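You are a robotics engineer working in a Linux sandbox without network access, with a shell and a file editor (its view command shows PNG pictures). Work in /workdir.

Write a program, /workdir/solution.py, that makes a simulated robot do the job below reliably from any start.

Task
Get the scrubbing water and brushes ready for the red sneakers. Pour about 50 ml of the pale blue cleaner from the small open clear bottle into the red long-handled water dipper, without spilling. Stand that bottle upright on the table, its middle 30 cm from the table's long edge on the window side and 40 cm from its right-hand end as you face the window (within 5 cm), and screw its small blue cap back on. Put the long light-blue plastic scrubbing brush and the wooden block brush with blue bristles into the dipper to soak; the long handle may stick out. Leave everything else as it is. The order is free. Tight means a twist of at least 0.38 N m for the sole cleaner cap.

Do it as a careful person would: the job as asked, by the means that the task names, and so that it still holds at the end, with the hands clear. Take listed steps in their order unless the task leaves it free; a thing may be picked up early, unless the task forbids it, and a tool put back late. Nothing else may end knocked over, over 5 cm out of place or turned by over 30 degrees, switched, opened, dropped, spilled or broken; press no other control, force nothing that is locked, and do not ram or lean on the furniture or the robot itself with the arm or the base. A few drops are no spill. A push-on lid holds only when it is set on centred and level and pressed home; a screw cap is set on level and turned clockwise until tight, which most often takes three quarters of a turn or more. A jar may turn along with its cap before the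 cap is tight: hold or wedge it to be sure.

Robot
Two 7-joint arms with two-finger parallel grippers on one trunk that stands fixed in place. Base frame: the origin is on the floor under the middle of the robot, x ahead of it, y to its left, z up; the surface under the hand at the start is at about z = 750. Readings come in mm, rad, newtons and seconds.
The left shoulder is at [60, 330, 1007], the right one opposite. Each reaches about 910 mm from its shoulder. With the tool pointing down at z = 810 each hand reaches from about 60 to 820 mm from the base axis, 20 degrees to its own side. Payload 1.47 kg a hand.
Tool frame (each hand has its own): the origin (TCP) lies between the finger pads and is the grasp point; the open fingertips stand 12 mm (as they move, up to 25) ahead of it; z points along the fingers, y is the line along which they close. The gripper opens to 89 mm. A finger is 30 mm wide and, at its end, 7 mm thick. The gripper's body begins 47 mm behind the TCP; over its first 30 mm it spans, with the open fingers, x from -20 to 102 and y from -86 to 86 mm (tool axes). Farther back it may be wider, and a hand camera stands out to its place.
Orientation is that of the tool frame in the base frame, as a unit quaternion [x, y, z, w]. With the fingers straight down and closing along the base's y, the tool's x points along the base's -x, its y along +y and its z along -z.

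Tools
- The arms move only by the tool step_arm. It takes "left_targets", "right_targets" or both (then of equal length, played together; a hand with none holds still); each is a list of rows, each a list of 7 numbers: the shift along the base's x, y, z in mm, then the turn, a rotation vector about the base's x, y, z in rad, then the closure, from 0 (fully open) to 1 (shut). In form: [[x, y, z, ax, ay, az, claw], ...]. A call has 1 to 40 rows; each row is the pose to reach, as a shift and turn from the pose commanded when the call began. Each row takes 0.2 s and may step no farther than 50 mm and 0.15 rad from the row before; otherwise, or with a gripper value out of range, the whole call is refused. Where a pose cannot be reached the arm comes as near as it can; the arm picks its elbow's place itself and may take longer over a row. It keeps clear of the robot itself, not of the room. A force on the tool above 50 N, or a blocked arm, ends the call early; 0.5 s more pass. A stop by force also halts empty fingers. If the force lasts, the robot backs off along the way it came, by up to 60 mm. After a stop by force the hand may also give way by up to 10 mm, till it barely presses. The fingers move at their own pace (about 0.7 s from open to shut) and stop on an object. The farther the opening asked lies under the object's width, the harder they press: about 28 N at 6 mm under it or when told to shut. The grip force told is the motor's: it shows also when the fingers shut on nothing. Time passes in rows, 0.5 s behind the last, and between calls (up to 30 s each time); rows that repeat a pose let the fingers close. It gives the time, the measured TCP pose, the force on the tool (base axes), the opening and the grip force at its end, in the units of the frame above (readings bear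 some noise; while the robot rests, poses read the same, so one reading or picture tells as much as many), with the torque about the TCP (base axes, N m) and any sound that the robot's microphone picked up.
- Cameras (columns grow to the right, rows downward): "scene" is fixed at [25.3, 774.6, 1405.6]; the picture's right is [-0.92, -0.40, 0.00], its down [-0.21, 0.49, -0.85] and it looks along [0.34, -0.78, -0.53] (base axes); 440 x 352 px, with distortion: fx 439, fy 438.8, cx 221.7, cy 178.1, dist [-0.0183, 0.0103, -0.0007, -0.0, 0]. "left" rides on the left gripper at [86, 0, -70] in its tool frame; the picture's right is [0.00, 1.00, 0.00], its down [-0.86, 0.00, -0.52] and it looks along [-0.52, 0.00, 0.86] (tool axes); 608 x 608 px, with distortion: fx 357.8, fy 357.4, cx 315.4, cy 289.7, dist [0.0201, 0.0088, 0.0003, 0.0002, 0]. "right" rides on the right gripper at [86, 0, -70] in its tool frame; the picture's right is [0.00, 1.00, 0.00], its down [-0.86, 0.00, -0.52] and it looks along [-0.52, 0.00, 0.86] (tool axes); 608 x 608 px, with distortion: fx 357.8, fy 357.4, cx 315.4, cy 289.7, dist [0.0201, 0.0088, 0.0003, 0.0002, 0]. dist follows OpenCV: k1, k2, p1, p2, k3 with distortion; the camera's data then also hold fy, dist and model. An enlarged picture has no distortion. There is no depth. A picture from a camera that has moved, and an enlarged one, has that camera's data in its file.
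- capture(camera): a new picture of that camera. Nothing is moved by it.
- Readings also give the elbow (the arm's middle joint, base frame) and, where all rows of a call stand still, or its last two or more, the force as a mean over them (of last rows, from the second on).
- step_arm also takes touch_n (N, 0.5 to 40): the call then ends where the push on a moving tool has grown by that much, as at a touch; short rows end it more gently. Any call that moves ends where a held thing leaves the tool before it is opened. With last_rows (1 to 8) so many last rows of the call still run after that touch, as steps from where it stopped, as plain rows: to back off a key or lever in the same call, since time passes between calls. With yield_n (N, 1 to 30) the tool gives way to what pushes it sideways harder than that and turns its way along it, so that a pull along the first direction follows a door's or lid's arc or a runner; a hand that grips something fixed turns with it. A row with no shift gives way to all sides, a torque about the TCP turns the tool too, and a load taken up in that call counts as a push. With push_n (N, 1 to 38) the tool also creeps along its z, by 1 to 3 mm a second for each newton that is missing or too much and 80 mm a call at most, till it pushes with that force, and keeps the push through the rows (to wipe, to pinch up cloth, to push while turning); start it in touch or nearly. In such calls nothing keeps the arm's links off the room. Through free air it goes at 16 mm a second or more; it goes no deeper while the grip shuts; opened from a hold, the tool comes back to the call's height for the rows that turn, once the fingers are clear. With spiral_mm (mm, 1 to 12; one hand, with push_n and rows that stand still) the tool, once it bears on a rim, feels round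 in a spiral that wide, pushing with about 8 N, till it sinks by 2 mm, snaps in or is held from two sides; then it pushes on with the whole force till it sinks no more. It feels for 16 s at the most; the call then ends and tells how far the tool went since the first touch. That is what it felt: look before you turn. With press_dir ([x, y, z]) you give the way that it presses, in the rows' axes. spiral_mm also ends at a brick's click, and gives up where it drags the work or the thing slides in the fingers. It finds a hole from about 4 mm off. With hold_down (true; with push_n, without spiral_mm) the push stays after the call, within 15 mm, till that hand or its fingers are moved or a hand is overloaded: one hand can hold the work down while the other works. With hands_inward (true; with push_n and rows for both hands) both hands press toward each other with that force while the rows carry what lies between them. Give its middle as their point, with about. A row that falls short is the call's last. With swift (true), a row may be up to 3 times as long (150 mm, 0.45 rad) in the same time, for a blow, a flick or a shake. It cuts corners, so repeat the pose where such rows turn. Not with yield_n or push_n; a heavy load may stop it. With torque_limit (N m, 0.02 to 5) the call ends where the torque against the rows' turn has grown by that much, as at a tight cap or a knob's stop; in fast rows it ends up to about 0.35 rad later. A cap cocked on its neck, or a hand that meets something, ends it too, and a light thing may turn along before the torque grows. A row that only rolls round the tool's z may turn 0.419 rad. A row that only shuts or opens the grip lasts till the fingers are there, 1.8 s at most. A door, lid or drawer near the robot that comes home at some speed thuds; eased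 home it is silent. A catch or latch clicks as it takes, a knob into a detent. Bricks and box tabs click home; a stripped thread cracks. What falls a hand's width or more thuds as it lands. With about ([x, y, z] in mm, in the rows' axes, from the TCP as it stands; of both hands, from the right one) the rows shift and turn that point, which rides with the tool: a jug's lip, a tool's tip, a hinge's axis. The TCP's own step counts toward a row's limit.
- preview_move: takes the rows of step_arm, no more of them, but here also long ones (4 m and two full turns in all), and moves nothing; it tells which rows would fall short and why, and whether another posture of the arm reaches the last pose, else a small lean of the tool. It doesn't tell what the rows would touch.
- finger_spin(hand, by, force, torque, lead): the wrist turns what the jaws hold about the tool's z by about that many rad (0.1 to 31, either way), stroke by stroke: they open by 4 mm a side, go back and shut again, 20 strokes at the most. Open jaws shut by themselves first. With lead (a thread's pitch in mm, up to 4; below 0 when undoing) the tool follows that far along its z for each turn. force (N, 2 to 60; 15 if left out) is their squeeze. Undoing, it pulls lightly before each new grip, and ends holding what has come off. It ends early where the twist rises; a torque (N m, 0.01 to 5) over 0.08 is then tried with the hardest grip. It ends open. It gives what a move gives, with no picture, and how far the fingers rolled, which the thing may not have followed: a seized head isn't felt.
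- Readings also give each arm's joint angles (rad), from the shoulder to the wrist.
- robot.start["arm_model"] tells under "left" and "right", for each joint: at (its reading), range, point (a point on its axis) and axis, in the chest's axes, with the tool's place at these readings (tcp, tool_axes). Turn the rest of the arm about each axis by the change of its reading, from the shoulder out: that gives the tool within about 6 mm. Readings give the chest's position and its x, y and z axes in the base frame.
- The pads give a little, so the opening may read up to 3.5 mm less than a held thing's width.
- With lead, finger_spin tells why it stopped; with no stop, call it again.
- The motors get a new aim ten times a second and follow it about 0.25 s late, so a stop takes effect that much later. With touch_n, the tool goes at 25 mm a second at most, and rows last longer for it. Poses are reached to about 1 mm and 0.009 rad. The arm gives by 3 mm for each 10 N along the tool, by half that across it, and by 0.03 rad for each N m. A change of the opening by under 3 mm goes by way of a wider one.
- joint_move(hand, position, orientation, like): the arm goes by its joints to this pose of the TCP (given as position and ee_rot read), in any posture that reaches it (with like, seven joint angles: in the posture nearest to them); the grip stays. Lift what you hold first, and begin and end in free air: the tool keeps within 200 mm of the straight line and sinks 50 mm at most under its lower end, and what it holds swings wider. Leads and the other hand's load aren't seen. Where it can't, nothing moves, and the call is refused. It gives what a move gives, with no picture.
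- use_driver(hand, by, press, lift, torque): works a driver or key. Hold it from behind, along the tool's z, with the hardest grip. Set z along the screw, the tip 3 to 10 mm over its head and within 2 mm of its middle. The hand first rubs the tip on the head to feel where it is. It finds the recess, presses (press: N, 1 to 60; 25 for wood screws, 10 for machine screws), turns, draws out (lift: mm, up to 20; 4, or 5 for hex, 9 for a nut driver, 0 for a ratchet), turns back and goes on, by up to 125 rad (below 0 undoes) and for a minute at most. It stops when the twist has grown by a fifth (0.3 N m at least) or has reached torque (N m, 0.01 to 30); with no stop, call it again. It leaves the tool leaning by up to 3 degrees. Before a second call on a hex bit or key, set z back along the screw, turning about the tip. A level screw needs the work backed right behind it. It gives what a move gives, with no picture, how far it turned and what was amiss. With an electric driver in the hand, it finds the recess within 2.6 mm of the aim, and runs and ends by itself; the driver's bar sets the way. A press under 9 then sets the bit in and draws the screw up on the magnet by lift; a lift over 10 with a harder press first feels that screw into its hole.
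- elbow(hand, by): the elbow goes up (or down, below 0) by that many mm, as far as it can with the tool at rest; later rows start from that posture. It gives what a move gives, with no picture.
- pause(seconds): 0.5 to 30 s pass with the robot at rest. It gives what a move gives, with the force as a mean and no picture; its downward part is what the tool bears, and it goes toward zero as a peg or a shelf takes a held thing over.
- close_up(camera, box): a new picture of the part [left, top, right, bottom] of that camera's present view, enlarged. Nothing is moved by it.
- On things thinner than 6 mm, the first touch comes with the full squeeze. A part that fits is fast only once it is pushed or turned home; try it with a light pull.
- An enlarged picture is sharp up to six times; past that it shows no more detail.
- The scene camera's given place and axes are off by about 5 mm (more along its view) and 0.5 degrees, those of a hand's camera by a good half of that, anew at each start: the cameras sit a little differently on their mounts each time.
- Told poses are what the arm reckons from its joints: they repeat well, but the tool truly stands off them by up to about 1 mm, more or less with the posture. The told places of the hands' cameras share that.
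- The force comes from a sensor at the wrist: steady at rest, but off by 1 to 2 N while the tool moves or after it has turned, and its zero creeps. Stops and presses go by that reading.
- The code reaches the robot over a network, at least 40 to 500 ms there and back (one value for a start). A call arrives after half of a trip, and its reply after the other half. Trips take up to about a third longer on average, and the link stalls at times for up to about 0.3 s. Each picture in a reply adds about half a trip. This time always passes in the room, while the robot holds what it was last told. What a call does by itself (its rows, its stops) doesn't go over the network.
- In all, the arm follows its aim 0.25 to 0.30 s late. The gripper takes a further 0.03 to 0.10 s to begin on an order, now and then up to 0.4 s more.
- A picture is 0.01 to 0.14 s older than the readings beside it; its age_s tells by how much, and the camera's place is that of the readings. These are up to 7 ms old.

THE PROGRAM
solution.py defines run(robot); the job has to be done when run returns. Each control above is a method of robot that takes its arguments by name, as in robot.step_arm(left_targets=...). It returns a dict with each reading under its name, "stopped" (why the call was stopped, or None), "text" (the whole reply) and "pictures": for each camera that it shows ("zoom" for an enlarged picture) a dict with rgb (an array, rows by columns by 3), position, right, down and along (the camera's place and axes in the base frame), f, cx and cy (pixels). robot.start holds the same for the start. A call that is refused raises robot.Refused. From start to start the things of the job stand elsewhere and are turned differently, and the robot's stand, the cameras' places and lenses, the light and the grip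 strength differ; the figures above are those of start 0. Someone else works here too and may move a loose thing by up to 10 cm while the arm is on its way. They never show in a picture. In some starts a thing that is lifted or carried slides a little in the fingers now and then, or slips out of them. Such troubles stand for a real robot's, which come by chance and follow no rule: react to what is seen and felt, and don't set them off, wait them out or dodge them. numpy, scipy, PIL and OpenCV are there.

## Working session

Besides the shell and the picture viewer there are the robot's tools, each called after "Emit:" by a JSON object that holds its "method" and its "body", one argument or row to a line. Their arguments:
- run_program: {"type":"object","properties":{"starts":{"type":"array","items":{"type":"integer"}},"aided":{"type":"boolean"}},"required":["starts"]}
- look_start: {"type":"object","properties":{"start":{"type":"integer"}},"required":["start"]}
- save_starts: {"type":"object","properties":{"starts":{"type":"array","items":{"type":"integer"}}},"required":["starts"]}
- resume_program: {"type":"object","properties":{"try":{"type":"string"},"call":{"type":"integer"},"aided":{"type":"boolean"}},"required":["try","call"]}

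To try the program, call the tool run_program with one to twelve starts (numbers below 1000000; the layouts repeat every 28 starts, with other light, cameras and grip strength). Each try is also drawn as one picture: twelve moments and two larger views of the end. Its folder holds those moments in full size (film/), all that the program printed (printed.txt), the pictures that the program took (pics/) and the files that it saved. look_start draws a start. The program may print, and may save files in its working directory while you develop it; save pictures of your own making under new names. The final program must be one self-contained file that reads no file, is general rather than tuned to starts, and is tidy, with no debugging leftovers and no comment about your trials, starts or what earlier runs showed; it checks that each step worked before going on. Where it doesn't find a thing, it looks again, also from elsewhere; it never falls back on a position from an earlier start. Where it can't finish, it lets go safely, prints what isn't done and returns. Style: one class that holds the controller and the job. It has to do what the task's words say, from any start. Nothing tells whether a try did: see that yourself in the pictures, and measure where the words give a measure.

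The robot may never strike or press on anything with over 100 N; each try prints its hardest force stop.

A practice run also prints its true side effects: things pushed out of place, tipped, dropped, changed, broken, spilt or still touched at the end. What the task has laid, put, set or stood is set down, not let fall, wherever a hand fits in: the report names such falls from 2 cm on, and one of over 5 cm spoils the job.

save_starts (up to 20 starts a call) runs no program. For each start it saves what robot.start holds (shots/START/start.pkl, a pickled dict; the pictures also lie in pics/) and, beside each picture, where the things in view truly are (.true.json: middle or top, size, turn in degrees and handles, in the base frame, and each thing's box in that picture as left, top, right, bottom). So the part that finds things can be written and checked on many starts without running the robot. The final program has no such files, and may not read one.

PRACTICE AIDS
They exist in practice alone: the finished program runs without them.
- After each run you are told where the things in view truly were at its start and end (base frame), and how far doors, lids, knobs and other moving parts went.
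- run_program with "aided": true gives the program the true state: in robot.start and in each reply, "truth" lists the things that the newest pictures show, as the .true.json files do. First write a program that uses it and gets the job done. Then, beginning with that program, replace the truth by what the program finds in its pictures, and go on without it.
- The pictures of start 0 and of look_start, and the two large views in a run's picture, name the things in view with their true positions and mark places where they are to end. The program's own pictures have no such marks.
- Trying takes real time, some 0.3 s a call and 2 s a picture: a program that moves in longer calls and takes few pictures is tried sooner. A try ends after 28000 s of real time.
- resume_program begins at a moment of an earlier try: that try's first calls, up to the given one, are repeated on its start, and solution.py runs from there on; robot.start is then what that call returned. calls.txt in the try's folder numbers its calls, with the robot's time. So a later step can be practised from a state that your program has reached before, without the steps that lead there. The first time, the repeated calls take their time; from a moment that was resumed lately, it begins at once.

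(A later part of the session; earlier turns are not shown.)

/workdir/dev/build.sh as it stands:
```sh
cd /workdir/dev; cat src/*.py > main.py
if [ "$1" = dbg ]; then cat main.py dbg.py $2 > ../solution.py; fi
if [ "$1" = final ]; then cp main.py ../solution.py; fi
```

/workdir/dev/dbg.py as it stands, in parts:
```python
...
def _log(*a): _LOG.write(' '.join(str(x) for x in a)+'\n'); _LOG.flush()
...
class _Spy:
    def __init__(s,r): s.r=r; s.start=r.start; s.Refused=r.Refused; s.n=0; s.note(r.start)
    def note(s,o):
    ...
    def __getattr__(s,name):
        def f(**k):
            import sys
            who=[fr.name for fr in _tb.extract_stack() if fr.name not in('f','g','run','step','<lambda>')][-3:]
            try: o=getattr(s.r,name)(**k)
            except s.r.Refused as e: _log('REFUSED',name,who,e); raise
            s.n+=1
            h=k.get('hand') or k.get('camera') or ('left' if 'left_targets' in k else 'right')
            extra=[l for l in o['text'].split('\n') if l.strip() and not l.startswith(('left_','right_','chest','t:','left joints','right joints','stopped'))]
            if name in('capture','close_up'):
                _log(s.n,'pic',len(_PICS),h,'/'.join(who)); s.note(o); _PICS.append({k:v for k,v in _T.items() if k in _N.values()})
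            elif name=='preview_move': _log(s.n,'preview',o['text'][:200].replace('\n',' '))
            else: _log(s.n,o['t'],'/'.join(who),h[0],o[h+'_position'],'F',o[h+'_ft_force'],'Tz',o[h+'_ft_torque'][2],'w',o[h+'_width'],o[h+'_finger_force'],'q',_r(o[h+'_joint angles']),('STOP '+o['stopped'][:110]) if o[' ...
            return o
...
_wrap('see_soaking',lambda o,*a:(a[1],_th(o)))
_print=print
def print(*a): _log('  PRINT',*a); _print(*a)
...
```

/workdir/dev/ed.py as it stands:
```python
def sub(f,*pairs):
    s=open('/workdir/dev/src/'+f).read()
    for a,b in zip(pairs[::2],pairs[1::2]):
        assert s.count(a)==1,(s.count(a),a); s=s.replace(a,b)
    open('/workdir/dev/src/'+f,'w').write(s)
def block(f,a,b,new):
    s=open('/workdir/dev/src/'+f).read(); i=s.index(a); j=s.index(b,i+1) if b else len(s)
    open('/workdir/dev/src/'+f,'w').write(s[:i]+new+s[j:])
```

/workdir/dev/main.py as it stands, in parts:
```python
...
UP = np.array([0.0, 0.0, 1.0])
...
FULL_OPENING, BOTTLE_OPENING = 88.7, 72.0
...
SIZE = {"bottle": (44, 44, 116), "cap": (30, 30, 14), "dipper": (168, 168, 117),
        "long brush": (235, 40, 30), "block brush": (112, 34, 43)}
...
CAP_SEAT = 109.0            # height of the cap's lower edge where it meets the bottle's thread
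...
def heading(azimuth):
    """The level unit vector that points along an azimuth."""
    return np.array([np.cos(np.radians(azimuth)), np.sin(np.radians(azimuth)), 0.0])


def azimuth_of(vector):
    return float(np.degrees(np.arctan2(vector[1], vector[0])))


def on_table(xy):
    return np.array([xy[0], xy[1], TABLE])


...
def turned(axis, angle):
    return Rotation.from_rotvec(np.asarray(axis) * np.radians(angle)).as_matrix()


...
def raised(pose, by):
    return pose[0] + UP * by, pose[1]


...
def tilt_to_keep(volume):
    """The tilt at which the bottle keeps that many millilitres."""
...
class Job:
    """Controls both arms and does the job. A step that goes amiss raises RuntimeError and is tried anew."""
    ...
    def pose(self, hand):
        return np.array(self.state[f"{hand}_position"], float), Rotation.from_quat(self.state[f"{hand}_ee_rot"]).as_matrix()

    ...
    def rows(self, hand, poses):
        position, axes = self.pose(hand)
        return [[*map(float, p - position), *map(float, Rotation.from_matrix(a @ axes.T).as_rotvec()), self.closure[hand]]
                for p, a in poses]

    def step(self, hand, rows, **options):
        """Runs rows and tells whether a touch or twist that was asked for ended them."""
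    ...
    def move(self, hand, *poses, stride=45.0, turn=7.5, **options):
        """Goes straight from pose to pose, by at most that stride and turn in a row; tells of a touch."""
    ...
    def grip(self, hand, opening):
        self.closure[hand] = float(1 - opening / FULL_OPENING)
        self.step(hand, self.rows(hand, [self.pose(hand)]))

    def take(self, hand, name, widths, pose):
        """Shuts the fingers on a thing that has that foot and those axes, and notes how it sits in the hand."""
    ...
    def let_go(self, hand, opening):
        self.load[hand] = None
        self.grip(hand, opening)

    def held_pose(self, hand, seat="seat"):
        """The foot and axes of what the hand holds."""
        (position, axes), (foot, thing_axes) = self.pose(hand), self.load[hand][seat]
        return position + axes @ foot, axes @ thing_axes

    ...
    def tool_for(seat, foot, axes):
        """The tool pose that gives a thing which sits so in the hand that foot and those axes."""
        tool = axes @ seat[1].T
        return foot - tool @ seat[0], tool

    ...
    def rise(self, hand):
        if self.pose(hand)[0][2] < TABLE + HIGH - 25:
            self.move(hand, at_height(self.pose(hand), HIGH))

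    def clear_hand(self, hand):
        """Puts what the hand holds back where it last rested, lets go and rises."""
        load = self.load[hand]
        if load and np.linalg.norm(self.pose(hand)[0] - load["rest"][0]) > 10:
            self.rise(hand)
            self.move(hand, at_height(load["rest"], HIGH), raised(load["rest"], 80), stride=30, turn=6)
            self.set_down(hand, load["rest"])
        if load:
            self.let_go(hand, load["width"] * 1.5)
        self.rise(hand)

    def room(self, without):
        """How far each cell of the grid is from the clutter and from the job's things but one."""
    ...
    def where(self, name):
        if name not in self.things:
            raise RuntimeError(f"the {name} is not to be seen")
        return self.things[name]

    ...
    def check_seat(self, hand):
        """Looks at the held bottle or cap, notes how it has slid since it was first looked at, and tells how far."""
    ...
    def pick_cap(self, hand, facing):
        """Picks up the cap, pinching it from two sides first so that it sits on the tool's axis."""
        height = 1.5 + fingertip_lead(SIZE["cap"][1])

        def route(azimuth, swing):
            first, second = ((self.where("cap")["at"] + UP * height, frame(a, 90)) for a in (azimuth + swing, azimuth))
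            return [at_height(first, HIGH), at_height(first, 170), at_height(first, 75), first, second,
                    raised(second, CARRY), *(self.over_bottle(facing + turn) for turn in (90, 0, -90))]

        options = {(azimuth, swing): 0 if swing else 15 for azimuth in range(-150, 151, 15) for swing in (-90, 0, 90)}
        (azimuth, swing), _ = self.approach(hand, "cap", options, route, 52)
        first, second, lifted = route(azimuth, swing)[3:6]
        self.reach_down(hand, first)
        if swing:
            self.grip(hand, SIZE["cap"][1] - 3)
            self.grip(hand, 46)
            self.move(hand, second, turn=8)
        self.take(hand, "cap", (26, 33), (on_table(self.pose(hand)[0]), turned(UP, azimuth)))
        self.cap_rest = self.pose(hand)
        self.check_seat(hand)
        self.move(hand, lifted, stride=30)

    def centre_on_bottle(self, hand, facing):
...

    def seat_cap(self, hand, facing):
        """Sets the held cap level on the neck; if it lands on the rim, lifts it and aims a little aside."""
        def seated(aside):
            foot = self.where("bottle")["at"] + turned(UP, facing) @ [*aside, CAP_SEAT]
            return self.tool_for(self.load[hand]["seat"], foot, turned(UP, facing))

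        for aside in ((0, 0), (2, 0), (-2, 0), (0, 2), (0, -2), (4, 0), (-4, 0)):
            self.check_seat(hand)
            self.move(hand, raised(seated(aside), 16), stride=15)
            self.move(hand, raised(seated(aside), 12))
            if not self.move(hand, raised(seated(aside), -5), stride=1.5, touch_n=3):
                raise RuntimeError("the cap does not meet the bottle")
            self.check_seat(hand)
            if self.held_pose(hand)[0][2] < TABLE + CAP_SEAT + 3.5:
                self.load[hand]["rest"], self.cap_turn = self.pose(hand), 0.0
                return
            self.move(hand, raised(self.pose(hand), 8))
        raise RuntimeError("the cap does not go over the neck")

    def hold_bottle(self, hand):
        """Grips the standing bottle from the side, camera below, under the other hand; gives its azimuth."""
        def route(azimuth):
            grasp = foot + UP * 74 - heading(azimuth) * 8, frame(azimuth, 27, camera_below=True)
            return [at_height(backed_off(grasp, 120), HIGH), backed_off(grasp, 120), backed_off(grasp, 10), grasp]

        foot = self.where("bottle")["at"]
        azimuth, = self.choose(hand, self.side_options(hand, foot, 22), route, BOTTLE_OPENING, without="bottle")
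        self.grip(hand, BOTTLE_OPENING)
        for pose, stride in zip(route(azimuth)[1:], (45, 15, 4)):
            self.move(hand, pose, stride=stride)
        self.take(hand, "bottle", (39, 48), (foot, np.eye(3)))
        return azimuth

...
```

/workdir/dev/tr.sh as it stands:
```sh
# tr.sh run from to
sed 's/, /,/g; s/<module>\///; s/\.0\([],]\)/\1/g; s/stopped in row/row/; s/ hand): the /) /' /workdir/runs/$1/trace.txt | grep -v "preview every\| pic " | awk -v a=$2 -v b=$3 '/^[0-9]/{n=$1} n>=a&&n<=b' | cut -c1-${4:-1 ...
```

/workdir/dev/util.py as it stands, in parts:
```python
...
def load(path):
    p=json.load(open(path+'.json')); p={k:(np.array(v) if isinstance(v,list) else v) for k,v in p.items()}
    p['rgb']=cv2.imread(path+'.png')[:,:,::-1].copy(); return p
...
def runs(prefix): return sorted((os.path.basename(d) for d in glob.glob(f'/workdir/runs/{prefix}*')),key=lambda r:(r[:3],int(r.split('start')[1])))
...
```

```bash
cd /workdir/dev; cat > sm.py <<'E'
import sys,re; from util import *
for r in runs(sys.argv[1]):
    T=open(f'/workdir/runs/{r}/trace.txt').read()
    lv=re.findall(r'see_level (\S+)',T); le=re.findall(r'^(\d+) .*the (\w+ \w+) leant.*?(\d+) N',T,re.M)
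    sl=[(m[0][0],float(m[1].split(',')[2]),m[2]) for m in re.findall(r"see_slide \('(\w+)', \[(.*?)\], ([\d.]+)",T)]
    f=lambda k:' '.join('%.0f'%z for n,z,s in sl if n==k)[:40]+' min '+min([s for n,z,s in sl if n==k],default='')
    print(r[4:],'lv',' '.join(lv[1:]),'| b',f('b'),'| c',f('c'),le or '')
E
python sm.py 013; sh tr.sh 013_start13 52 80 150 | grep -v "rate_routes\|choose" | sed 's/ q \[.*\]//; s/close_bottle.//; s/ Tz.* w / w /; s/(0..s)//' | head -48
```

```text
start13 lv 73.0 38.0 | b 1 2 2 2 2 3 2 1 min 0.82 | c -3 -4 -4 -4 -4 -4 -4 -4 -4 -4 -4 -4 -4 - min 0.75 
start14 lv 72.5 72.75 38.0 | b -1 -2 -0 -2 -1 -0 -2 -8 -7 min 0.79 | c -7 -5 -5 -5 -5 -5 -5 -4 -5 -5 -5 -4 -5 - min 0.76 
start15 lv 73.0 35.75 | b -4 -3 -3 -3 -3 -4 -5 -3 min 0.76 | c -6 -7 -7 min 0.78 
start16 lv 73.0 36.25 | b 2 2 2 2 2 2 3 3 min 0.75 | c 1 3 3 min 0.69 
start17 lv 73.5 37.5 | b 2 2 1 2 2 2 1 2 min 0.79 | c -1 -1 -2 -1 -1 -1 -1 -1 -1 -1 -1 -1 -1 - min 0.72 
start18 lv 73.0 33.75 | b -0 2 3 1 2 -0 -0 -0 min 0.74 | c -1 -1 -2 min 0.82 
start19 lv 73.25 37.5 | b -3 -4 -3 -3 -3 -3 -3 -3 min 0.85 | c -9 -8 -9 min 0.76 
start20 lv 72.75 33.0 | b 2 2 2 3 4 3 2 2 min 0.76 | c -4 -5 -5 min 0.76 
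start21 lv 72.5 37.75 | b 3 4 4 4 5 4 5 3 min 0.78 | c -2 -2 -2 min 0.83 
start22 lv 72.5 36.5 | b 0 2 2 1 1 0 0 0 min 0.81 | c -2 -2 -2 min 0.78 
start23 lv 72.5 36.0 | b -3 -2 -3 -2 -2 -2 -3 -3 min 0.82 | c -7 -7 -7 min 0.82 
start24 lv 72.5 34.25 | b -4 -3 -1 -3 -2 -8 -8 -8 min 0.76 | c -11 -11 -11 min 0.75 
52 preview right hand would fall short: row 8 (row 8: joint 7 at its end (1 is at the shoulder); short by 0.0 mm and 0.314 rad; another posture of the
54 preview right hand would fall short: row 8 (row 8: joint 7 at its end (1 is at the shoulder); short by 0.0 mm and 0.314 rad; another posture of the
57 97.5 pick_cap/approach/move r [470.5,-181.6,920.4] F [0.3,1.7,-2.9] w 51.4 0.1  
     still_there ('cap',True,{'at': [471.5,-181.3,750],'foot': [471.5,-181.3,750],'share': 1.0}) 
59 99.8 pick_cap/approach/move r [471.4,-181.2,824.4] F [0.9,1.9,-2.7] w 51.4 0.0  
     still_there ('cap',True,{'at': [471.9,-180.7,750],'foot': [471.9,-180.7,750],'share': 1.0}) 
61 101.6 pick_cap/reach_down/move r [472.1,-181.5,820.6] F [0.5,1.9,-3.1] w 51.4 0.0  
62 104.6 pick_cap/reach_down/move r [471.4,-180.4,775.2] F [-0.4,0.1,0.1] w 51.4 0.1  
63 106.5 pick_cap/grip r [471.2,-180.5,775.9] F [-0.3,0,0.1] w 30.0 8.2  
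64 107.8 pick_cap/grip r [471.3,-180.4,775.9] F [0,0.1,0] w 46.2 0.1  
65 111.2 pick_cap/move r [472.4,-181,775.2] F [0.6,-0.6,1.8] w 46.2 0.0  
66 112.7 pick_cap/take/grip r [472.6,-180.7,775.7] F [1.3,-0.6,2.5] w 29.6 28.1  
      TRUE cap [472,-180,757] yaw -89.0 tilt 0 [750,764]
     see_slide ('cap',[-0.9,-0.7,-3.2,-0,2.9],0.75) 
68 115.8 pick_cap/move r [471.3,-180.8,964.7] F [0.7,-0.6,1.3] w 29.6 28.2  
69 118.1 centre_on_bottle/move r [610.8,-169.3,934] F [0.2,-0.4,0.3] w 29.6 28.2  
      TRUE cap [610,-168,915] yaw -140.0 tilt 1 [908,922]
     still_there ('bottle',True,{'at': [607.9,-171.2,750],'foot': [607.9,-171.2,750.3],'share': 0.93}) 
71 122.1 centre_on_bottle/move r [607.1,-171,934] F [-0.1,-0.1,-0.2] w 29.6 28.1  
      TRUE cap [608,-171,915] yaw 131.0 tilt 0 [908,922]
     still_there ('bottle',True,{'at': [608.2,-172.5,750],'foot': [608.2,-172.5,750.8],'share': 1.0}) 
     centre_on_bottle {'at': [607.4,-172,750]} 
     see_slide ('cap',[-0.6,-1.1,-3.6,-0.3,2.5],0.97) 
74 125.2 seat_cap/move r [607.3,-172.4,900.7] F [-0.3,0,-0.2] w 29.6 27.7  
75 126.3 seat_cap/move r [607,-171.9,896.8] F [-0.3,-0.1,0.2] w 29.6 28.2  
76 128.5 seat_cap/move r [607.5,-171.9,892.2] F [-0.1,0.2,0.6] w 29.6 27.8 STOP row 7 (right) force on 
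      TRUE cap [608,-172,873] yaw 131.0 tilt 0 [866,880]
     see_slide ('cap',[-0.7,-1.5,-4.4,-0.4,3.5],0.9) 
78 130.3 seat_cap/move r [607.5,-172.1,899.5] F [-0.1,-0.1,-0.2] w 29.6 28.1  
      TRUE cap [608,-172,881] yaw 131.0 tilt 0 [873,888]
     see_slide ('cap',[-1,-1.5,-3.8,-0.5,2.5],0.93) 
80 132.0 seat_cap/move r [609.1,-172.9,900.6] F [0,-0.1,0] w 29.6 27.6  
```

```bash
cd /workdir/dev && cat > sc.py <<'E'
import sys,re; from util import *
for r in runs(sys.argv[1]):
    L=open(f'/workdir/runs/{r}/trace.txt').read().split('\n'); s=r[9:]+':'; b=None; want=False
    for l in L:
        if 'TRUE bottle' in l: b=np.array(eval(re.search(r'\[.*?\]',l)[0]))
        if 'centre_on_bottle {' in l: c=np.array(eval(re.search(r'\[.*?\]',l)[0])); s+=' C%.1f,%.1f'%tuple((c-b)[:2])
        if 'seat_cap/move' in l and 'STOP' in l: p=np.array(eval(re.search(r'\[.*?\]',l)[0])); s+=' (%.1f,%.1f %.0f)'%(p[0]-b[0],p[1]-b[1],p[2])
    print(s)
E
python sc.py 013
```

```text
13: C0.4,-1.0 (0.5,-0.9 892) (2.8,-1.7 892) (-0.5,-0.4 892) (1.8,0.8 892) (0.1,-3.0 892) (3.4,-2.0 892) (-3.0,-0.1 892) C0.4,-0.7 (1.4,-0.7 892) (2.8,-1.6 892) (-1.3,-0.2 892) (1.6,1.3 885)
14: C0.3,1.0 (2.2,0.6 888) (4.5,0.3 888) (0.7,1.3 888) (2.3,2.9 890) (1.6,-1.0 888) (5.7,-0.9 888) (-1.2,2.5 888) C-0.1,2.2 (-0.2,2.0 892) (2.3,1.3 892) (-1.5,2.9 892) (0.6,4.4 891) (-0.2,0.4 891) (4.1,1.0 891) (-3.4,4.4 891) C0.7,1.1 (0.6,0.9 885)
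15: C0.2,0.8 (1.0,0.5 884)
16: C0.4,0.1 (0.5,0.4 883)
17: C0.4,-0.3 (0.6,0.3 891) (3.1,-1.1 891) (-0.7,1.0 891) (1.4,2.0 891) (-0.4,-1.9 892) (4.4,-1.6 891) (-2.5,1.9 891) C0.4,-0.7 (0.2,-0.9 885)
18: C0.4,0.2 (1.4,0.1 884)
19: C-0.7,0.0 (-1.4,0.5 885)
20: C0.1,-0.1 (0.0,0.2 884)
21: C-0.6,1.0 (0.0,1.1 884)
22: C0.5,-2.0 (0.4,-2.3 884)
23: C-1.0,0.4 (-0.9,0.4 885)
24: C-0.6,0.2 (0.3,0.4 884)
```

```bash
cd /workdir/dev && for s in 14 17; do grep "centre_on_bottle {\|seat_cap/move\|pick_cap/grip\|pick_cap/take\|TRUE cap\|see_slide ('cap" ../runs/013_start$s/trace.txt | sed 's/ F .*STOP.*/ T/; s/ F .*//; s/^[0-9]* [0-9.]* //; s/.*\/\([a-z]*\) r/\1/; s/, /,/g; s/ yaw.*//; s/(0..s)//; s/\.0\([],]\)/\1/g; s/see_slide (.cap.,/S/; s/TRUE cap /T/; s/^ *//; s/move //' | head -26 | tr '\n' ' '; echo; echo; done; sh tr.sh 013_start14 19 30 260 | sed 's/ q \[[^]]*\]//' | head -14;  sh tr.sh 013_start24 26 38 130 | sed 's/ q \[[^]]*\]//' | grep -v still_
```

```text
T[470,-230,757] grip [473.7,-228.6,774.8] grip [473.6,-228.6,774.8] grip [472.9,-228.2,775.4] T[474,-229,757] S[-2.5,-0.8,-6.9,-13,2.7],0.76)  T[610,-210,916] T[605,-215,919] centre_on_bottle {'at': [604.3,-215,750]}  S[-3.3,-0.9,-4.8,-1,2.2],1.0)  [605.2,-215.1,897.8] [606.4,-215.9,894.7] [606.2,-215.4,887.8] T T[605,-215,873] S[-3.8,-0.3,-5,0,2.6],0.99)  [606.3,-214.2,896.2] T[605,-214,881] S[-3.9,-0.9,-5.1,-0.5,2.7],0.97)  [607.8,-217,898.3] [608,-215.7,894.2] [608.5,-215.7,887.9] T T[608,-216,873] S[-4,-0.8,-4.8,-0.5,3.1],1.0)  [607.9,-215.8,895.6] T[607,-216,881] S[-3.9,-1,-4.6,-0.4,2.4],0.94)  

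T[470,-230,757] grip [469.5,-230.3,775.5] grip [469.5,-230.3,775.6] grip [469.8,-230,775.5] S[-2.2,0.4,-1,0.2,2.5],0.72)  T[611,-218,917] T[610,-215,915] centre_on_bottle {'at': [610.4,-216.3,750]}  T[610,-214,915] S[-1.9,0.8,-0.7,0.2,1.7],0.97)  [610.1,-216.9,901.3] [610.7,-215.6,896.4] [610.6,-215.7,891.3] T T[611,-216,873] S[-1.6,1.2,-1.5,-0.7,2],0.92)  [610,-215.8,898.7] T[610,-216,880] S[-1.5,0.9,-0.7,0.5,1.5],0.89)  [612.4,-216.2,901.3] [612.5,-217.4,896.4] [613.1,-217.1,891.4] T T[613,-217,873] S[-1.5,1,-1.4,-0,1.6],0.93)  [612.1,-217.3,899.3] T[612,-217,881] S[-1.8,1,-1.2,-0,1.7],0.92)  

19 27.1 pour_cleaner/lift_bottle/move r [682.7,-134.7,798.7] F [1.6,4.4,-0.1] Tz -0.18 w 72.0 0.1  
20 28.9 lift_bottle/take/grip r [682.5,-134.2,799] F [1.6,4.3,0.1] Tz -0.17 w 42.9 27.8  
     see_slide ('bottle',[-0.1,-0.5,-0.8,0.4,-0],0.83) (0.3s)
22 31.7 pour_cleaner/lift_bottle/move r [683.7,-135.7,957.6] F [1.7,5.1,0.9] Tz -0.24 w 0.0 23.2 STOP row 8 (right) held thing left the tool; the commanded pose is now the measured one 
  PRINT Mishap: the bottle slipped out of the right hand.
23 33.0 clear_hand/rise/move r [682.5,-135.3,1055.4] F [1.9,4.4,-0.3] Tz -0.15 w 0.0 22.6  
      TRUE bottle [680,-127,808] yaw 73.0 tilt 0 [750,866]
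     rate_routes ([0,0,0],[0.4,-0.2,0,1.9,-0,0.9,0]) (0.0s)
26 37.4 survey/go_to/choose r [559.8,-130.2,1150.5] F [1.5,4.8,-0.9] Tz -0.32 w 0.0 22.9  
     choose [0] (0.1s)
     rate_routes ([0,0,0],[-0.3,-0.2,-0,1.9,0.4,1,-0.8]) (0.0s)
28 40.7 survey/go_to/choose r [560.5,-439.4,1150.3] F [1.6,4.5,-0.6] Tz -0.29 w 0.0 22.5  
     choose [0] (0.1s)
     rate_routes ([0,0.1,0.3],[0.6,-0.3,-0.1,2,-0.1,0.9,0.2]) (0.0s)
28 47.1 pour_cleaner/pour/move r [375.6,-92.1,918.6] F [0.9,0,-0.4] Tz 0.03 w 42.8 27.8  
      TRUE bottle [376,-89,928] yaw 14.0 tilt 71 [883,973]
     see_slide ('bottle',[-0.4,-0.4,-2.6,0,-0.7],0.94) (0.0s)
31 51.9 pour_cleaner/pour/move r [375.1,-88.3,911.7] F [0.7,-0.6,0.1] Tz 0.01 w 42.8 27.6  
      TRUE bottle [375,-83,920] yaw 11.0 tilt 83 [886,954]
     see_slide ('bottle',[0.2,0.1,-2.4,-0,-1.3],0.85) (0.3s)
33 61.1 pour_cleaner/pour/move r [369.6,-60.8,988.5] F [0.7,0.4,-1.8] Tz 0.09 w 42.4 27.1  
     rate_routes ([1.4,2.6,8.4,48.6],[0.2,-0.2,-0,2.5,1.3,1.3,-2.3]) (0.1s)
35 64.5 stand_bottle/choose/move r [603.4,-213,989.2] F [0.8,-0.2,-1] Tz 0.1 w 42.4 26.8  
     choose [44.2] (0.1s)
      TRUE bottle [598,-218,993] yaw -32.0 tilt 3 [933,1052]
     see_slide ('bottle',[-1.9,0.4,-7.7,0.1,-4.1],0.9) (0.4s)
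37 67.2 pour_cleaner/stand_bottle/move r [605.1,-211.8,863.7] F [1,0.4,-1.3] Tz 0.06 w 42.4 26.7
      TRUE bottle [600,-217,867] yaw -32.0 tilt 0 [809,925]
     see_slide ('bottle',[-2,0.3,-8.3,0.1,-4],0.93) (0.0s)
```

```bash
cd /workdir/dev && python - <<'E'
from ed import *
block('d_job.py','    def seat_cap','    def hold_bottle','''    def feel_rim(self, hand):
        """Presses the held cap on the rim and lifts it again; gives the way to the neck, from where the cap bore."""
        touch, readings = self.pose(hand), []
        edge = self.held_pose(hand)[0] - touch[0]
        for lift in (-2.5, 4):
            self.step(hand, self.rows(hand, [raised(touch, lift)] * 4))
            readings.append([self.state[f"{hand}_ft_force"], self.state[f"{hand}_ft_torque"]])
        force, torque = np.subtract(*readings)
        return heading(azimuth_of(np.cross(UP, 1000 * torque - np.cross(edge, force))))

    def seat_cap(self, hand, facing):
        """Sets the held cap level on the neck; while it lands on the rim, lifts it and aims nearer to the neck."""
        def seated():
            return self.tool_for(self.load[hand]["seat"], aim, turned(UP, facing))

        aim = self.where("bottle")["at"] + UP * CAP_SEAT
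        self.check_seat(hand)
        self.move(hand, raised(seated(), 16), stride=15)
        for _ in range(14):
            self.move(hand, raised(seated(), 11))
            if not self.move(hand, raised(seated(), -5), stride=1.5, touch_n=3):
                raise RuntimeError("the cap does not meet the bottle")
            self.check_seat(hand)
            if self.held_pose(hand)[0][2] < aim[2] + 3.5:
                self.load[hand]["rest"], self.cap_turn = self.pose(hand), 0.0
                return
            aim = aim + 0.8 * self.feel_rim(hand)
        raise RuntimeError("the cap does not go over the neck")

''')
sub('d_job.py','''        if swing:
            self.grip(hand, SIZE["cap"][1] - 3)
            self.grip(hand, 46)
            self.move(hand, second, turn=8)
        self.take(hand, "cap", (26, 33), (on_table(self.pose(hand)[0]), turned(UP, azimuth)))
''','''        self.grip(hand, SIZE["cap"][1] - 3)
        pinched = self.pose(hand)[0]
        self.grip(hand, 46)
        self.move(hand, (pinched, second[1]), turn=8)
        position, ahead = self.pose(hand)[0], heading(azimuth)
        foot = on_table(position + ahead * ((pinched - position) @ ahead))
        self.take(hand, "cap", (26, 33), (foot, turned(UP, azimuth)))
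''','''            self.let_go(hand, load["width"] * 1.5)
        self.rise(hand)
''','''            self.let_go(hand, load["width"] * 1.5)
        self.rise(hand)
        self.grip(hand, FULL_OPENING)
''')
E
sed -i "s/^_print=print/_wrap('feel_rim',lambda o,s,*a:_r(o,2),Job)\n_print=print/; s/'Tz',o\[h+'_ft_torque'\]\[2\]/'T',o[h+'_ft_torque']/" dbg.py
sh build.sh; python -c "
import main as M
print([round(M.tilt_to_keep(v),1) for v in (103,101,100,99,98,60,54,52,50,49,48,46)])"; grep -n "centre_on_bottle/move" ../runs/013_start17/trace.txt | head -2 | cut -c1-90; grep "TRUE bottle" ../runs/013_start*/trace.txt | grep "tilt [5-9][0-9]" | sed 's/.*013_//; s/.trace.*tilt//; s/\[.*//' | tr '\n' ' '
cat > x1.py <<'E'
def _run(robot):
    J=Job(robot); h='right'; J.closure[h]=1.0; p,R=J.pose(h); az=azimuth_of(R[:,0])
    J.take(h,'cap',(26,33),(p-UP*25.5,turned(UP,az))); J.check_seat(h)
    for d in ((0,0),(3,0),(-2,-3),(-1,2)):
        J.things['bottle']={'at':np.array([610.4+d[0],-216.3+d[1],750])}; _log('TRY',d)
        J.seat_cap(h,az); J.move(h,raised(J.pose(h),20),stride=3)
E
sed -i 's/def __init__(s,r): s.r=r; s.start=r.start;/def __init__(s,r): s.r=r; s.start=dict(r.start);/' dbg.py; sh build.sh dbg x1.py
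```

```text
[75.5, 76.1, 76.4, 76.6, 76.9, 85.1, 86.4, 86.8, 87.2, 87.4, 87.6, 88.1]
125:69 93.9 close_bottle/centre_on_bottle/move r [610.5, -218.2, 935.0] F [-0.4, 0.1, 0.3]
129:71 97.3 close_bottle/centre_on_bottle/move r [610.2, -214.5, 933.3] F [0.0, 0.2, -0.2]
start13 63  start13 83  start14 63  start14 84  start15 62  start15 83  start16 62  start16 62  start16 83  start17 62  start17 83  start18 62  start18 62  start18 83  start19 62  start19 62  start19 84  start20 63  start20 62  start20 83  start21 63  start21 83  start22 62  start22 62  start22 83  start23 62  start23 62  start23 83  start24 71  start24 83  
```

Emit:
{"method": "resume_program", "body": {
  "try": "013_start17",
  "call": 71,
  "aided": true
}}

```text
start 17: the program ran to its end; ended at 126 s after 26 calls; force stops 0; side effects: sole cleaner/cap is still touched; picture: runs/014_start17/film.png
truly, at the start (base frame, mm): sole cleaner bottle middle [556.0, -159.0, 808.0], turned 41.0 degrees; red water dipper middle [318.0, -41.0, 812.0], turned -125.0 degrees; right table top top [556.0, -380.0, 750.0], turned -90.0 degrees; blue scrubbing brush middle [339.0, 197.0, 765.0], turned -111.0 degrees; blue-bristled block brush middle [245.0, 120.0, 771.0], turned -90.0 degrees; soap pump middle [449.0, 102.0, 912.0], slid to -0.0 (shut 0.0, open 10.0); pump top middle [448.0, 106.0, 823.0], turned -90.0 degrees; white spray cap middle [539.0, 68.0, 867.0], turned -102.0 degrees; white cleaner spray button middle [542.0, 111.0, 856.0], slid to -0.0 (shut 0.0, open 4.0); clear spray cap middle [542.0, 111.0, 848.0], turned -90.0 degrees; soap pump bottle middle [448.0, 106.0, 813.0], turned -90.0 degrees; waterproofing spray can middle [539.0, 68.0, 805.0], turned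 -102.0 degrees; white cleaner spray middle [542.0, 111.0, 798.0], turned -90.0 degrees; sole cleaner cap middle [470.0, -230.0, 757.0], turned -90.0 degrees
truly, at the end (base frame, mm): sole cleaner bottle middle [609.0, -214.0, 828.0], turned 18.0 degrees; red water dipper middle [318.0, -41.0, 812.0], turned -125.0 degrees; right table top top [556.0, -380.0, 750.0], turned -90.0 degrees; blue scrubbing brush middle [339.0, 197.0, 765.0], turned -111.0 degrees; blue-bristled block brush middle [245.0, 120.0, 771.0], turned -90.0 degrees; sole cleaner cap middle [609.0, -214.0, 886.0], turned 127.0 degrees; glass jar middle [615.0, -415.0, 836.0], turned -90.0 degrees; left red sneaker middle [704.0, 6.0, 834.0], turned 5.0 degrees; white spray cap middle [539.0, 68.0, 867.0], turned -102.0 degrees; soap pump middle [449.0, 102.0, 912.0], slid to -0.0 (shut 0.0, open 10.0); waterproofing spray can middle [539.0, 68.0, 805.0], turned -102.0 degrees; phone middle [346.0, -352.0, 755.0], turned -95.0 degrees; white cleaner spray button middle [542.0, 111.0, 856.0], slid to -0.0 (shut 0.0, open 4.0); clear spray cap middle [542.0, 111.0, 848.0], turned -90.0 degrees; pump top middle [448.0, 106.0, 823.0], turned -90.0 degrees; white cleaner spray middle [542.0, 111.0, 798.0], turned -90.0 degrees
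truly, parts that move: soap pump slides from 0 (shut) to 10 (open) mm: -0 at the start, -0 to -0 on the way, -0 at the end; white cleaner spray button slides from 0 (shut) to 4 (open) mm: -0 at the start, -0 to -0 on the way, -0 at the end; small spray bottle trigger turns from 0 (shut) to 20 (open) degrees: -0 at the start, -0 to -0 on the way, -0 at the end
```

```bash
cd /workdir/dev && python - <<'E'
import re; from util import *
for r in runs('013'):
    T=open(f'/workdir/runs/{r}/trace.txt').read()
    print(r[9:],' '.join('%.0f,%.1f/%s'%(eval(m[0])[0],eval(m[0])[4],m[1][1:]) for m in re.findall(r"see_slide \('bottle', (\[.*?\]), ([\d.]+)",T)))
E
ls ../runs | tail -2
```

```text
13 -1,-0.2/.88 -1,-0.2/.86 -1,-0.2/.88 -0,-0.3/.94 0,-0.2/.92 -1,0.1/.82 -1,-0.2/.9 -1,-0.1/.92
14 -0,-0.0/.83 -1,-0.7/.88 -1,-0.2/.79 -2,-0.8/.93 -1,-0.7/.99 -1,-0.9/.81 -1,-0.6/.9 -4,-1.9/.99 -4,-2.0/.99
15 -0,-0.2/.94 0,-0.0/.81 -0,0.2/.83 0,-0.5/.97 0,-0.4/.92 0,-0.2/.82 -0,-0.2/.96 0,0.3/.76
16 -0,0.1/.75 -1,-0.2/.89 -1,-0.2/.88 -0,-0.4/.9 -1,-0.3/.9 -1,-0.0/.82 -0,0.0/.76 -1,0.1/.78
17 0,-0.2/.83 0,-0.1/.82 -0,-0.4/.93 0,-0.4/.92 0,-0.5/.9 1,-0.1/.82 1,-0.2/.89 0,0.1/.79
18 -1,0.1/.88 -0,0.3/.76 -0,0.5/.81 -1,-0.0/.88 -1,-0.8/.74 -0,-0.0/.74 -0,0.1/.89 -1,0.1/.92
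19 -2,-0.7/.96 -2,-0.7/.94 -2,-0.9/.96 -2,-0.7/.0 -1,-0.7/.85 -2,-0.6/.92 -2,-0.5/.96 -2,-0.7/.96
20 -1,-0.4/.89 -1,-0.3/.89 -1,-0.5/.92 -1,-0.4/.93 0,-1.7/.76 -1,-0.3/.82 -1,-0.5/.89 -1,-0.3/.9
21 0,-0.4/.92 -0,-0.4/.78 0,-0.4/.93 1,-0.5/.9 1,-0.5/.92 1,-0.1/.85 1,0.0/.79 0,-0.3/.89
22 -1,-0.5/.96 -1,-0.2/.82 -1,-0.1/.81 -0,-0.6/.96 -0,-0.8/.86 -1,-0.4/.89 -0,-0.4/.92 -1,-0.4/.92
23 -1,-0.4/.93 -1,-0.3/.83 -1,-0.5/.93 0,-0.5/.0 0,-0.6/.9 -1,-0.1/.82 -1,-0.2/.96 -1,-0.3/.94
24 -1,-0.5/.86 -1,-0.5/.81 4,-8.4/.76 -0,-0.7/.94 0,-1.3/.85 -2,-4.1/.9 -2,-4.0/.93 -2,-4.1/.93
013_start24
014_start17
```

```bash
cd /workdir/dev; sh tr.sh 014_start17 0 99 | head -70; wc -l src/*.py; cat build.sh; cat x1.py
```

```text
      TRUE bottle [610,-216,808] yaw 18.0 tilt 0 [750,866]
      TRUE dipper [318,-41,812] yaw -125.0 tilt 0 [750,874]
      TRUE long [339,197,765] yaw -111.0 tilt 0 [750,780]
      TRUE block [245,120,771] yaw -90.0 tilt 0 [750,793]
      TRUE cap [610,-214,915] yaw 127.0 tilt 0 [908,922]
1 98.1 _run/take/grip r [609.9,-214.6,933.9] F [-0.1,0.2,0] T [-0.03,0,-0.01] w 29.6 27.7 q [0.2,0.3,-0,1.7,0,1.1,0.6]  
     see_slide ('cap',[-1.4,0.5,-1.1,0.6,1.6],0.96) (0.1s)
TRY (0,0)
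     see_slide ('cap',[-1.6,0.6,-1.3,-0,2.4],1.0) (0.1s)
4 99.8 _run/seat_cap/move r [609.7,-216.8,900.8] F [-0.1,0.3,0.1] T [-0.05,-0.01,0] w 29.6 28.3 q [0.2,0.4,-0,1.8,0,1,0.6]  
5 100.8 _run/seat_cap/move r [610.6,-216.4,894.8] F [0.2,-0.1,0] T [0,0.02,0] w 29.6 28.0 q [0.2,0.4,-0,1.8,0,1,0.6]  
6 103.3 _run/seat_cap/move r [610.1,-216,884.5] F [0,0.1,0.1] T [-0.01,-0.03,0] w 29.6 28.6 q [0.2,0.4,-0,1.8,0,1,0.6] STOP row 10 (right) force on the tool changed by as much as was asked; 
      TRUE cap [610,-216,866] yaw 127.0 tilt 0 [859,873]
     see_slide ('cap',[-1.7,1,-0.9,0.1,1.3],0.94) (0.0s)
8 105.5 _run/move r [609.7,-216.2,904.4] F [0,-0.2,-0.8] T [0.01,-0.02,0] w 29.6 27.7 q [0.2,0.4,-0,1.8,0,1,0.6]  
TRY (3,0)
      TRUE bottle [610,-216,828] yaw 18.0 tilt 0 [770,886]
      TRUE cap [610,-216,886] yaw 127.0 tilt 0 [879,893]
     see_slide ('cap',[-1.5,0.9,-0.9,-0.7,1.5],1.0) (0.0s)
10 106.6 _run/seat_cap/move r [613.6,-215.9,900.8] F [0.1,0,-0.8] T [0,0,-0.02] w 29.6 27.9 q [0.2,0.4,-0,1.7,0,1,0.6]  
11 107.4 _run/seat_cap/move r [613.2,-216.5,895.4] F [0,0.1,-0.5] T [-0.01,-0.02,0.01] w 29.6 28.0 q [0.2,0.4,-0,1.8,0,1,0.6]  
12 110.1 _run/seat_cap/move r [613.5,-216,884.4] F [-0.3,0.1,0.1] T [-0.02,-0.03,0.01] w 29.6 27.4 q [0.2,0.4,-0,1.8,0,1,0.6] STOP row 11 (right) force on the tool changed by as much as was 
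      TRUE bottle [614,-216,808] yaw 18.0 tilt 0 [750,866]
      TRUE cap [614,-216,866] yaw 127.0 tilt 0 [859,873]
     see_slide ('cap',[-2,0.7,-0.9,0.1,1.5],0.99) (0.1s)
14 112.4 _run/move r [612.8,-216,904.6] F [-0.2,-0.1,-1.2] T [0.02,-0.02,-0.01] w 29.6 27.8 q [0.2,0.4,-0,1.7,0,1,0.6]  
TRY (-2,-3)
      TRUE bottle [613,-216,828] yaw 18.0 tilt 0 [770,886]
      TRUE cap [613,-216,886] yaw 127.0 tilt 0 [879,893]
     see_slide ('cap',[-2.1,0.6,-1.1,-0,1.4],0.99) (0.0s)
16 113.4 _run/seat_cap/move r [607.8,-220,900.1] F [-0.2,-0.2,-1] T [0.03,-0.02,0.01] w 29.6 27.3 q [0.2,0.4,-0,1.8,0,1,0.6]  
17 114.2 _run/seat_cap/move r [608.3,-218.7,896.1] F [-0.1,0.1,-0.9] T [-0.02,0,0] w 29.6 27.4 q [0.2,0.4,-0,1.8,0,1,0.6]  
18 117.0 _run/seat_cap/move r [608.9,-219.3,884.5] F [0,0.2,0.3] T [0.02,0.01,0] w 29.6 27.6 q [0.2,0.4,-0,1.8,0,1,0.6] STOP row 11 (right) force on the tool changed by as much as was asked;
      TRUE bottle [609,-219,808] yaw 18.0 tilt 0 [750,866]
      TRUE cap [609,-219,866] yaw 127.0 tilt 0 [859,873]
     see_slide ('cap',[-2.1,1,-1.1,-0,1.6],0.96) (0.1s)
20 119.2 _run/move r [608.2,-219.5,904.8] F [-0.1,-0.3,-0.7] T [0.06,-0.03,-0.01] w 29.6 28.0 q [0.2,0.4,-0,1.8,0,1,0.6]  
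TRY (-1,2)
      TRUE bottle [608,-219,828] yaw 18.0 tilt 0 [770,886]
      TRUE cap [608,-219,886] yaw 127.0 tilt 0 [879,893]
     see_slide ('cap',[-1.6,0.6,-1.2,0.3,1.4],1.0) (0.1s)
22 120.3 _run/seat_cap/move r [609.5,-214.2,900.3] F [0.2,-0.4,-0.4] T [0.05,0.01,-0.01] w 29.6 28.0 q [0.2,0.4,-0,1.8,0,1,0.6]  
23 121.0 _run/seat_cap/move r [609.3,-213.9,895.7] F [0.1,-0.2,-0.6] T [0.03,0.01,0] w 29.6 27.8 q [0.2,0.4,-0,1.8,0,1,0.6]  
24 123.8 _run/seat_cap/move r [608.7,-214,884.5] F [0,-0.2,0.3] T [0.03,0.01,0] w 29.6 27.8 q [0.2,0.4,-0,1.8,0,1,0.6] STOP row 11 (right) force on the tool changed by as much as was asked; 
      TRUE bottle [609,-214,808] yaw 18.0 tilt 0 [750,866]
      TRUE cap [609,-214,866] yaw 127.0 tilt 0 [859,873]
     see_slide ('cap',[-1.7,0.8,-1.4,0.3,1.4],1.0) (0.1s)
26 126.0 _run/move r [608.6,-214.6,904.1] F [0.1,0,-1.1] T [0.02,0.02,0] w 29.6 28.2 q [0.2,0.4,-0,1.8,0,1,0.6]  
  157 src/a_head.py
   78 src/b_arm.py
  347 src/c_vision.py
  684 src/d_job.py
 1266 total
cd /workdir/dev; cat src/*.py > main.py
if [ "$1" = dbg ]; then cat main.py dbg.py $2 > ../solution.py; fi
if [ "$1" = final ]; then cp main.py ../solution.py; fi
def _run(robot):
    J=Job(robot); h='right'; J.closure[h]=1.0; p,R=J.pose(h); az=azimuth_of(R[:,0])
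    J.take(h,'cap',(26,33),(p-UP*25.5,turned(UP,az))); J.check_seat(h)
    for d in ((0,0),(3,0),(-2,-3),(-1,2)):
        J.things['bottle']={'at':np.array([610.4+d[0],-216.3+d[1],750])}; _log('TRY',d)
        J.seat_cap(h,az); J.move(h,raised(J.pose(h),20),stride=3)
```

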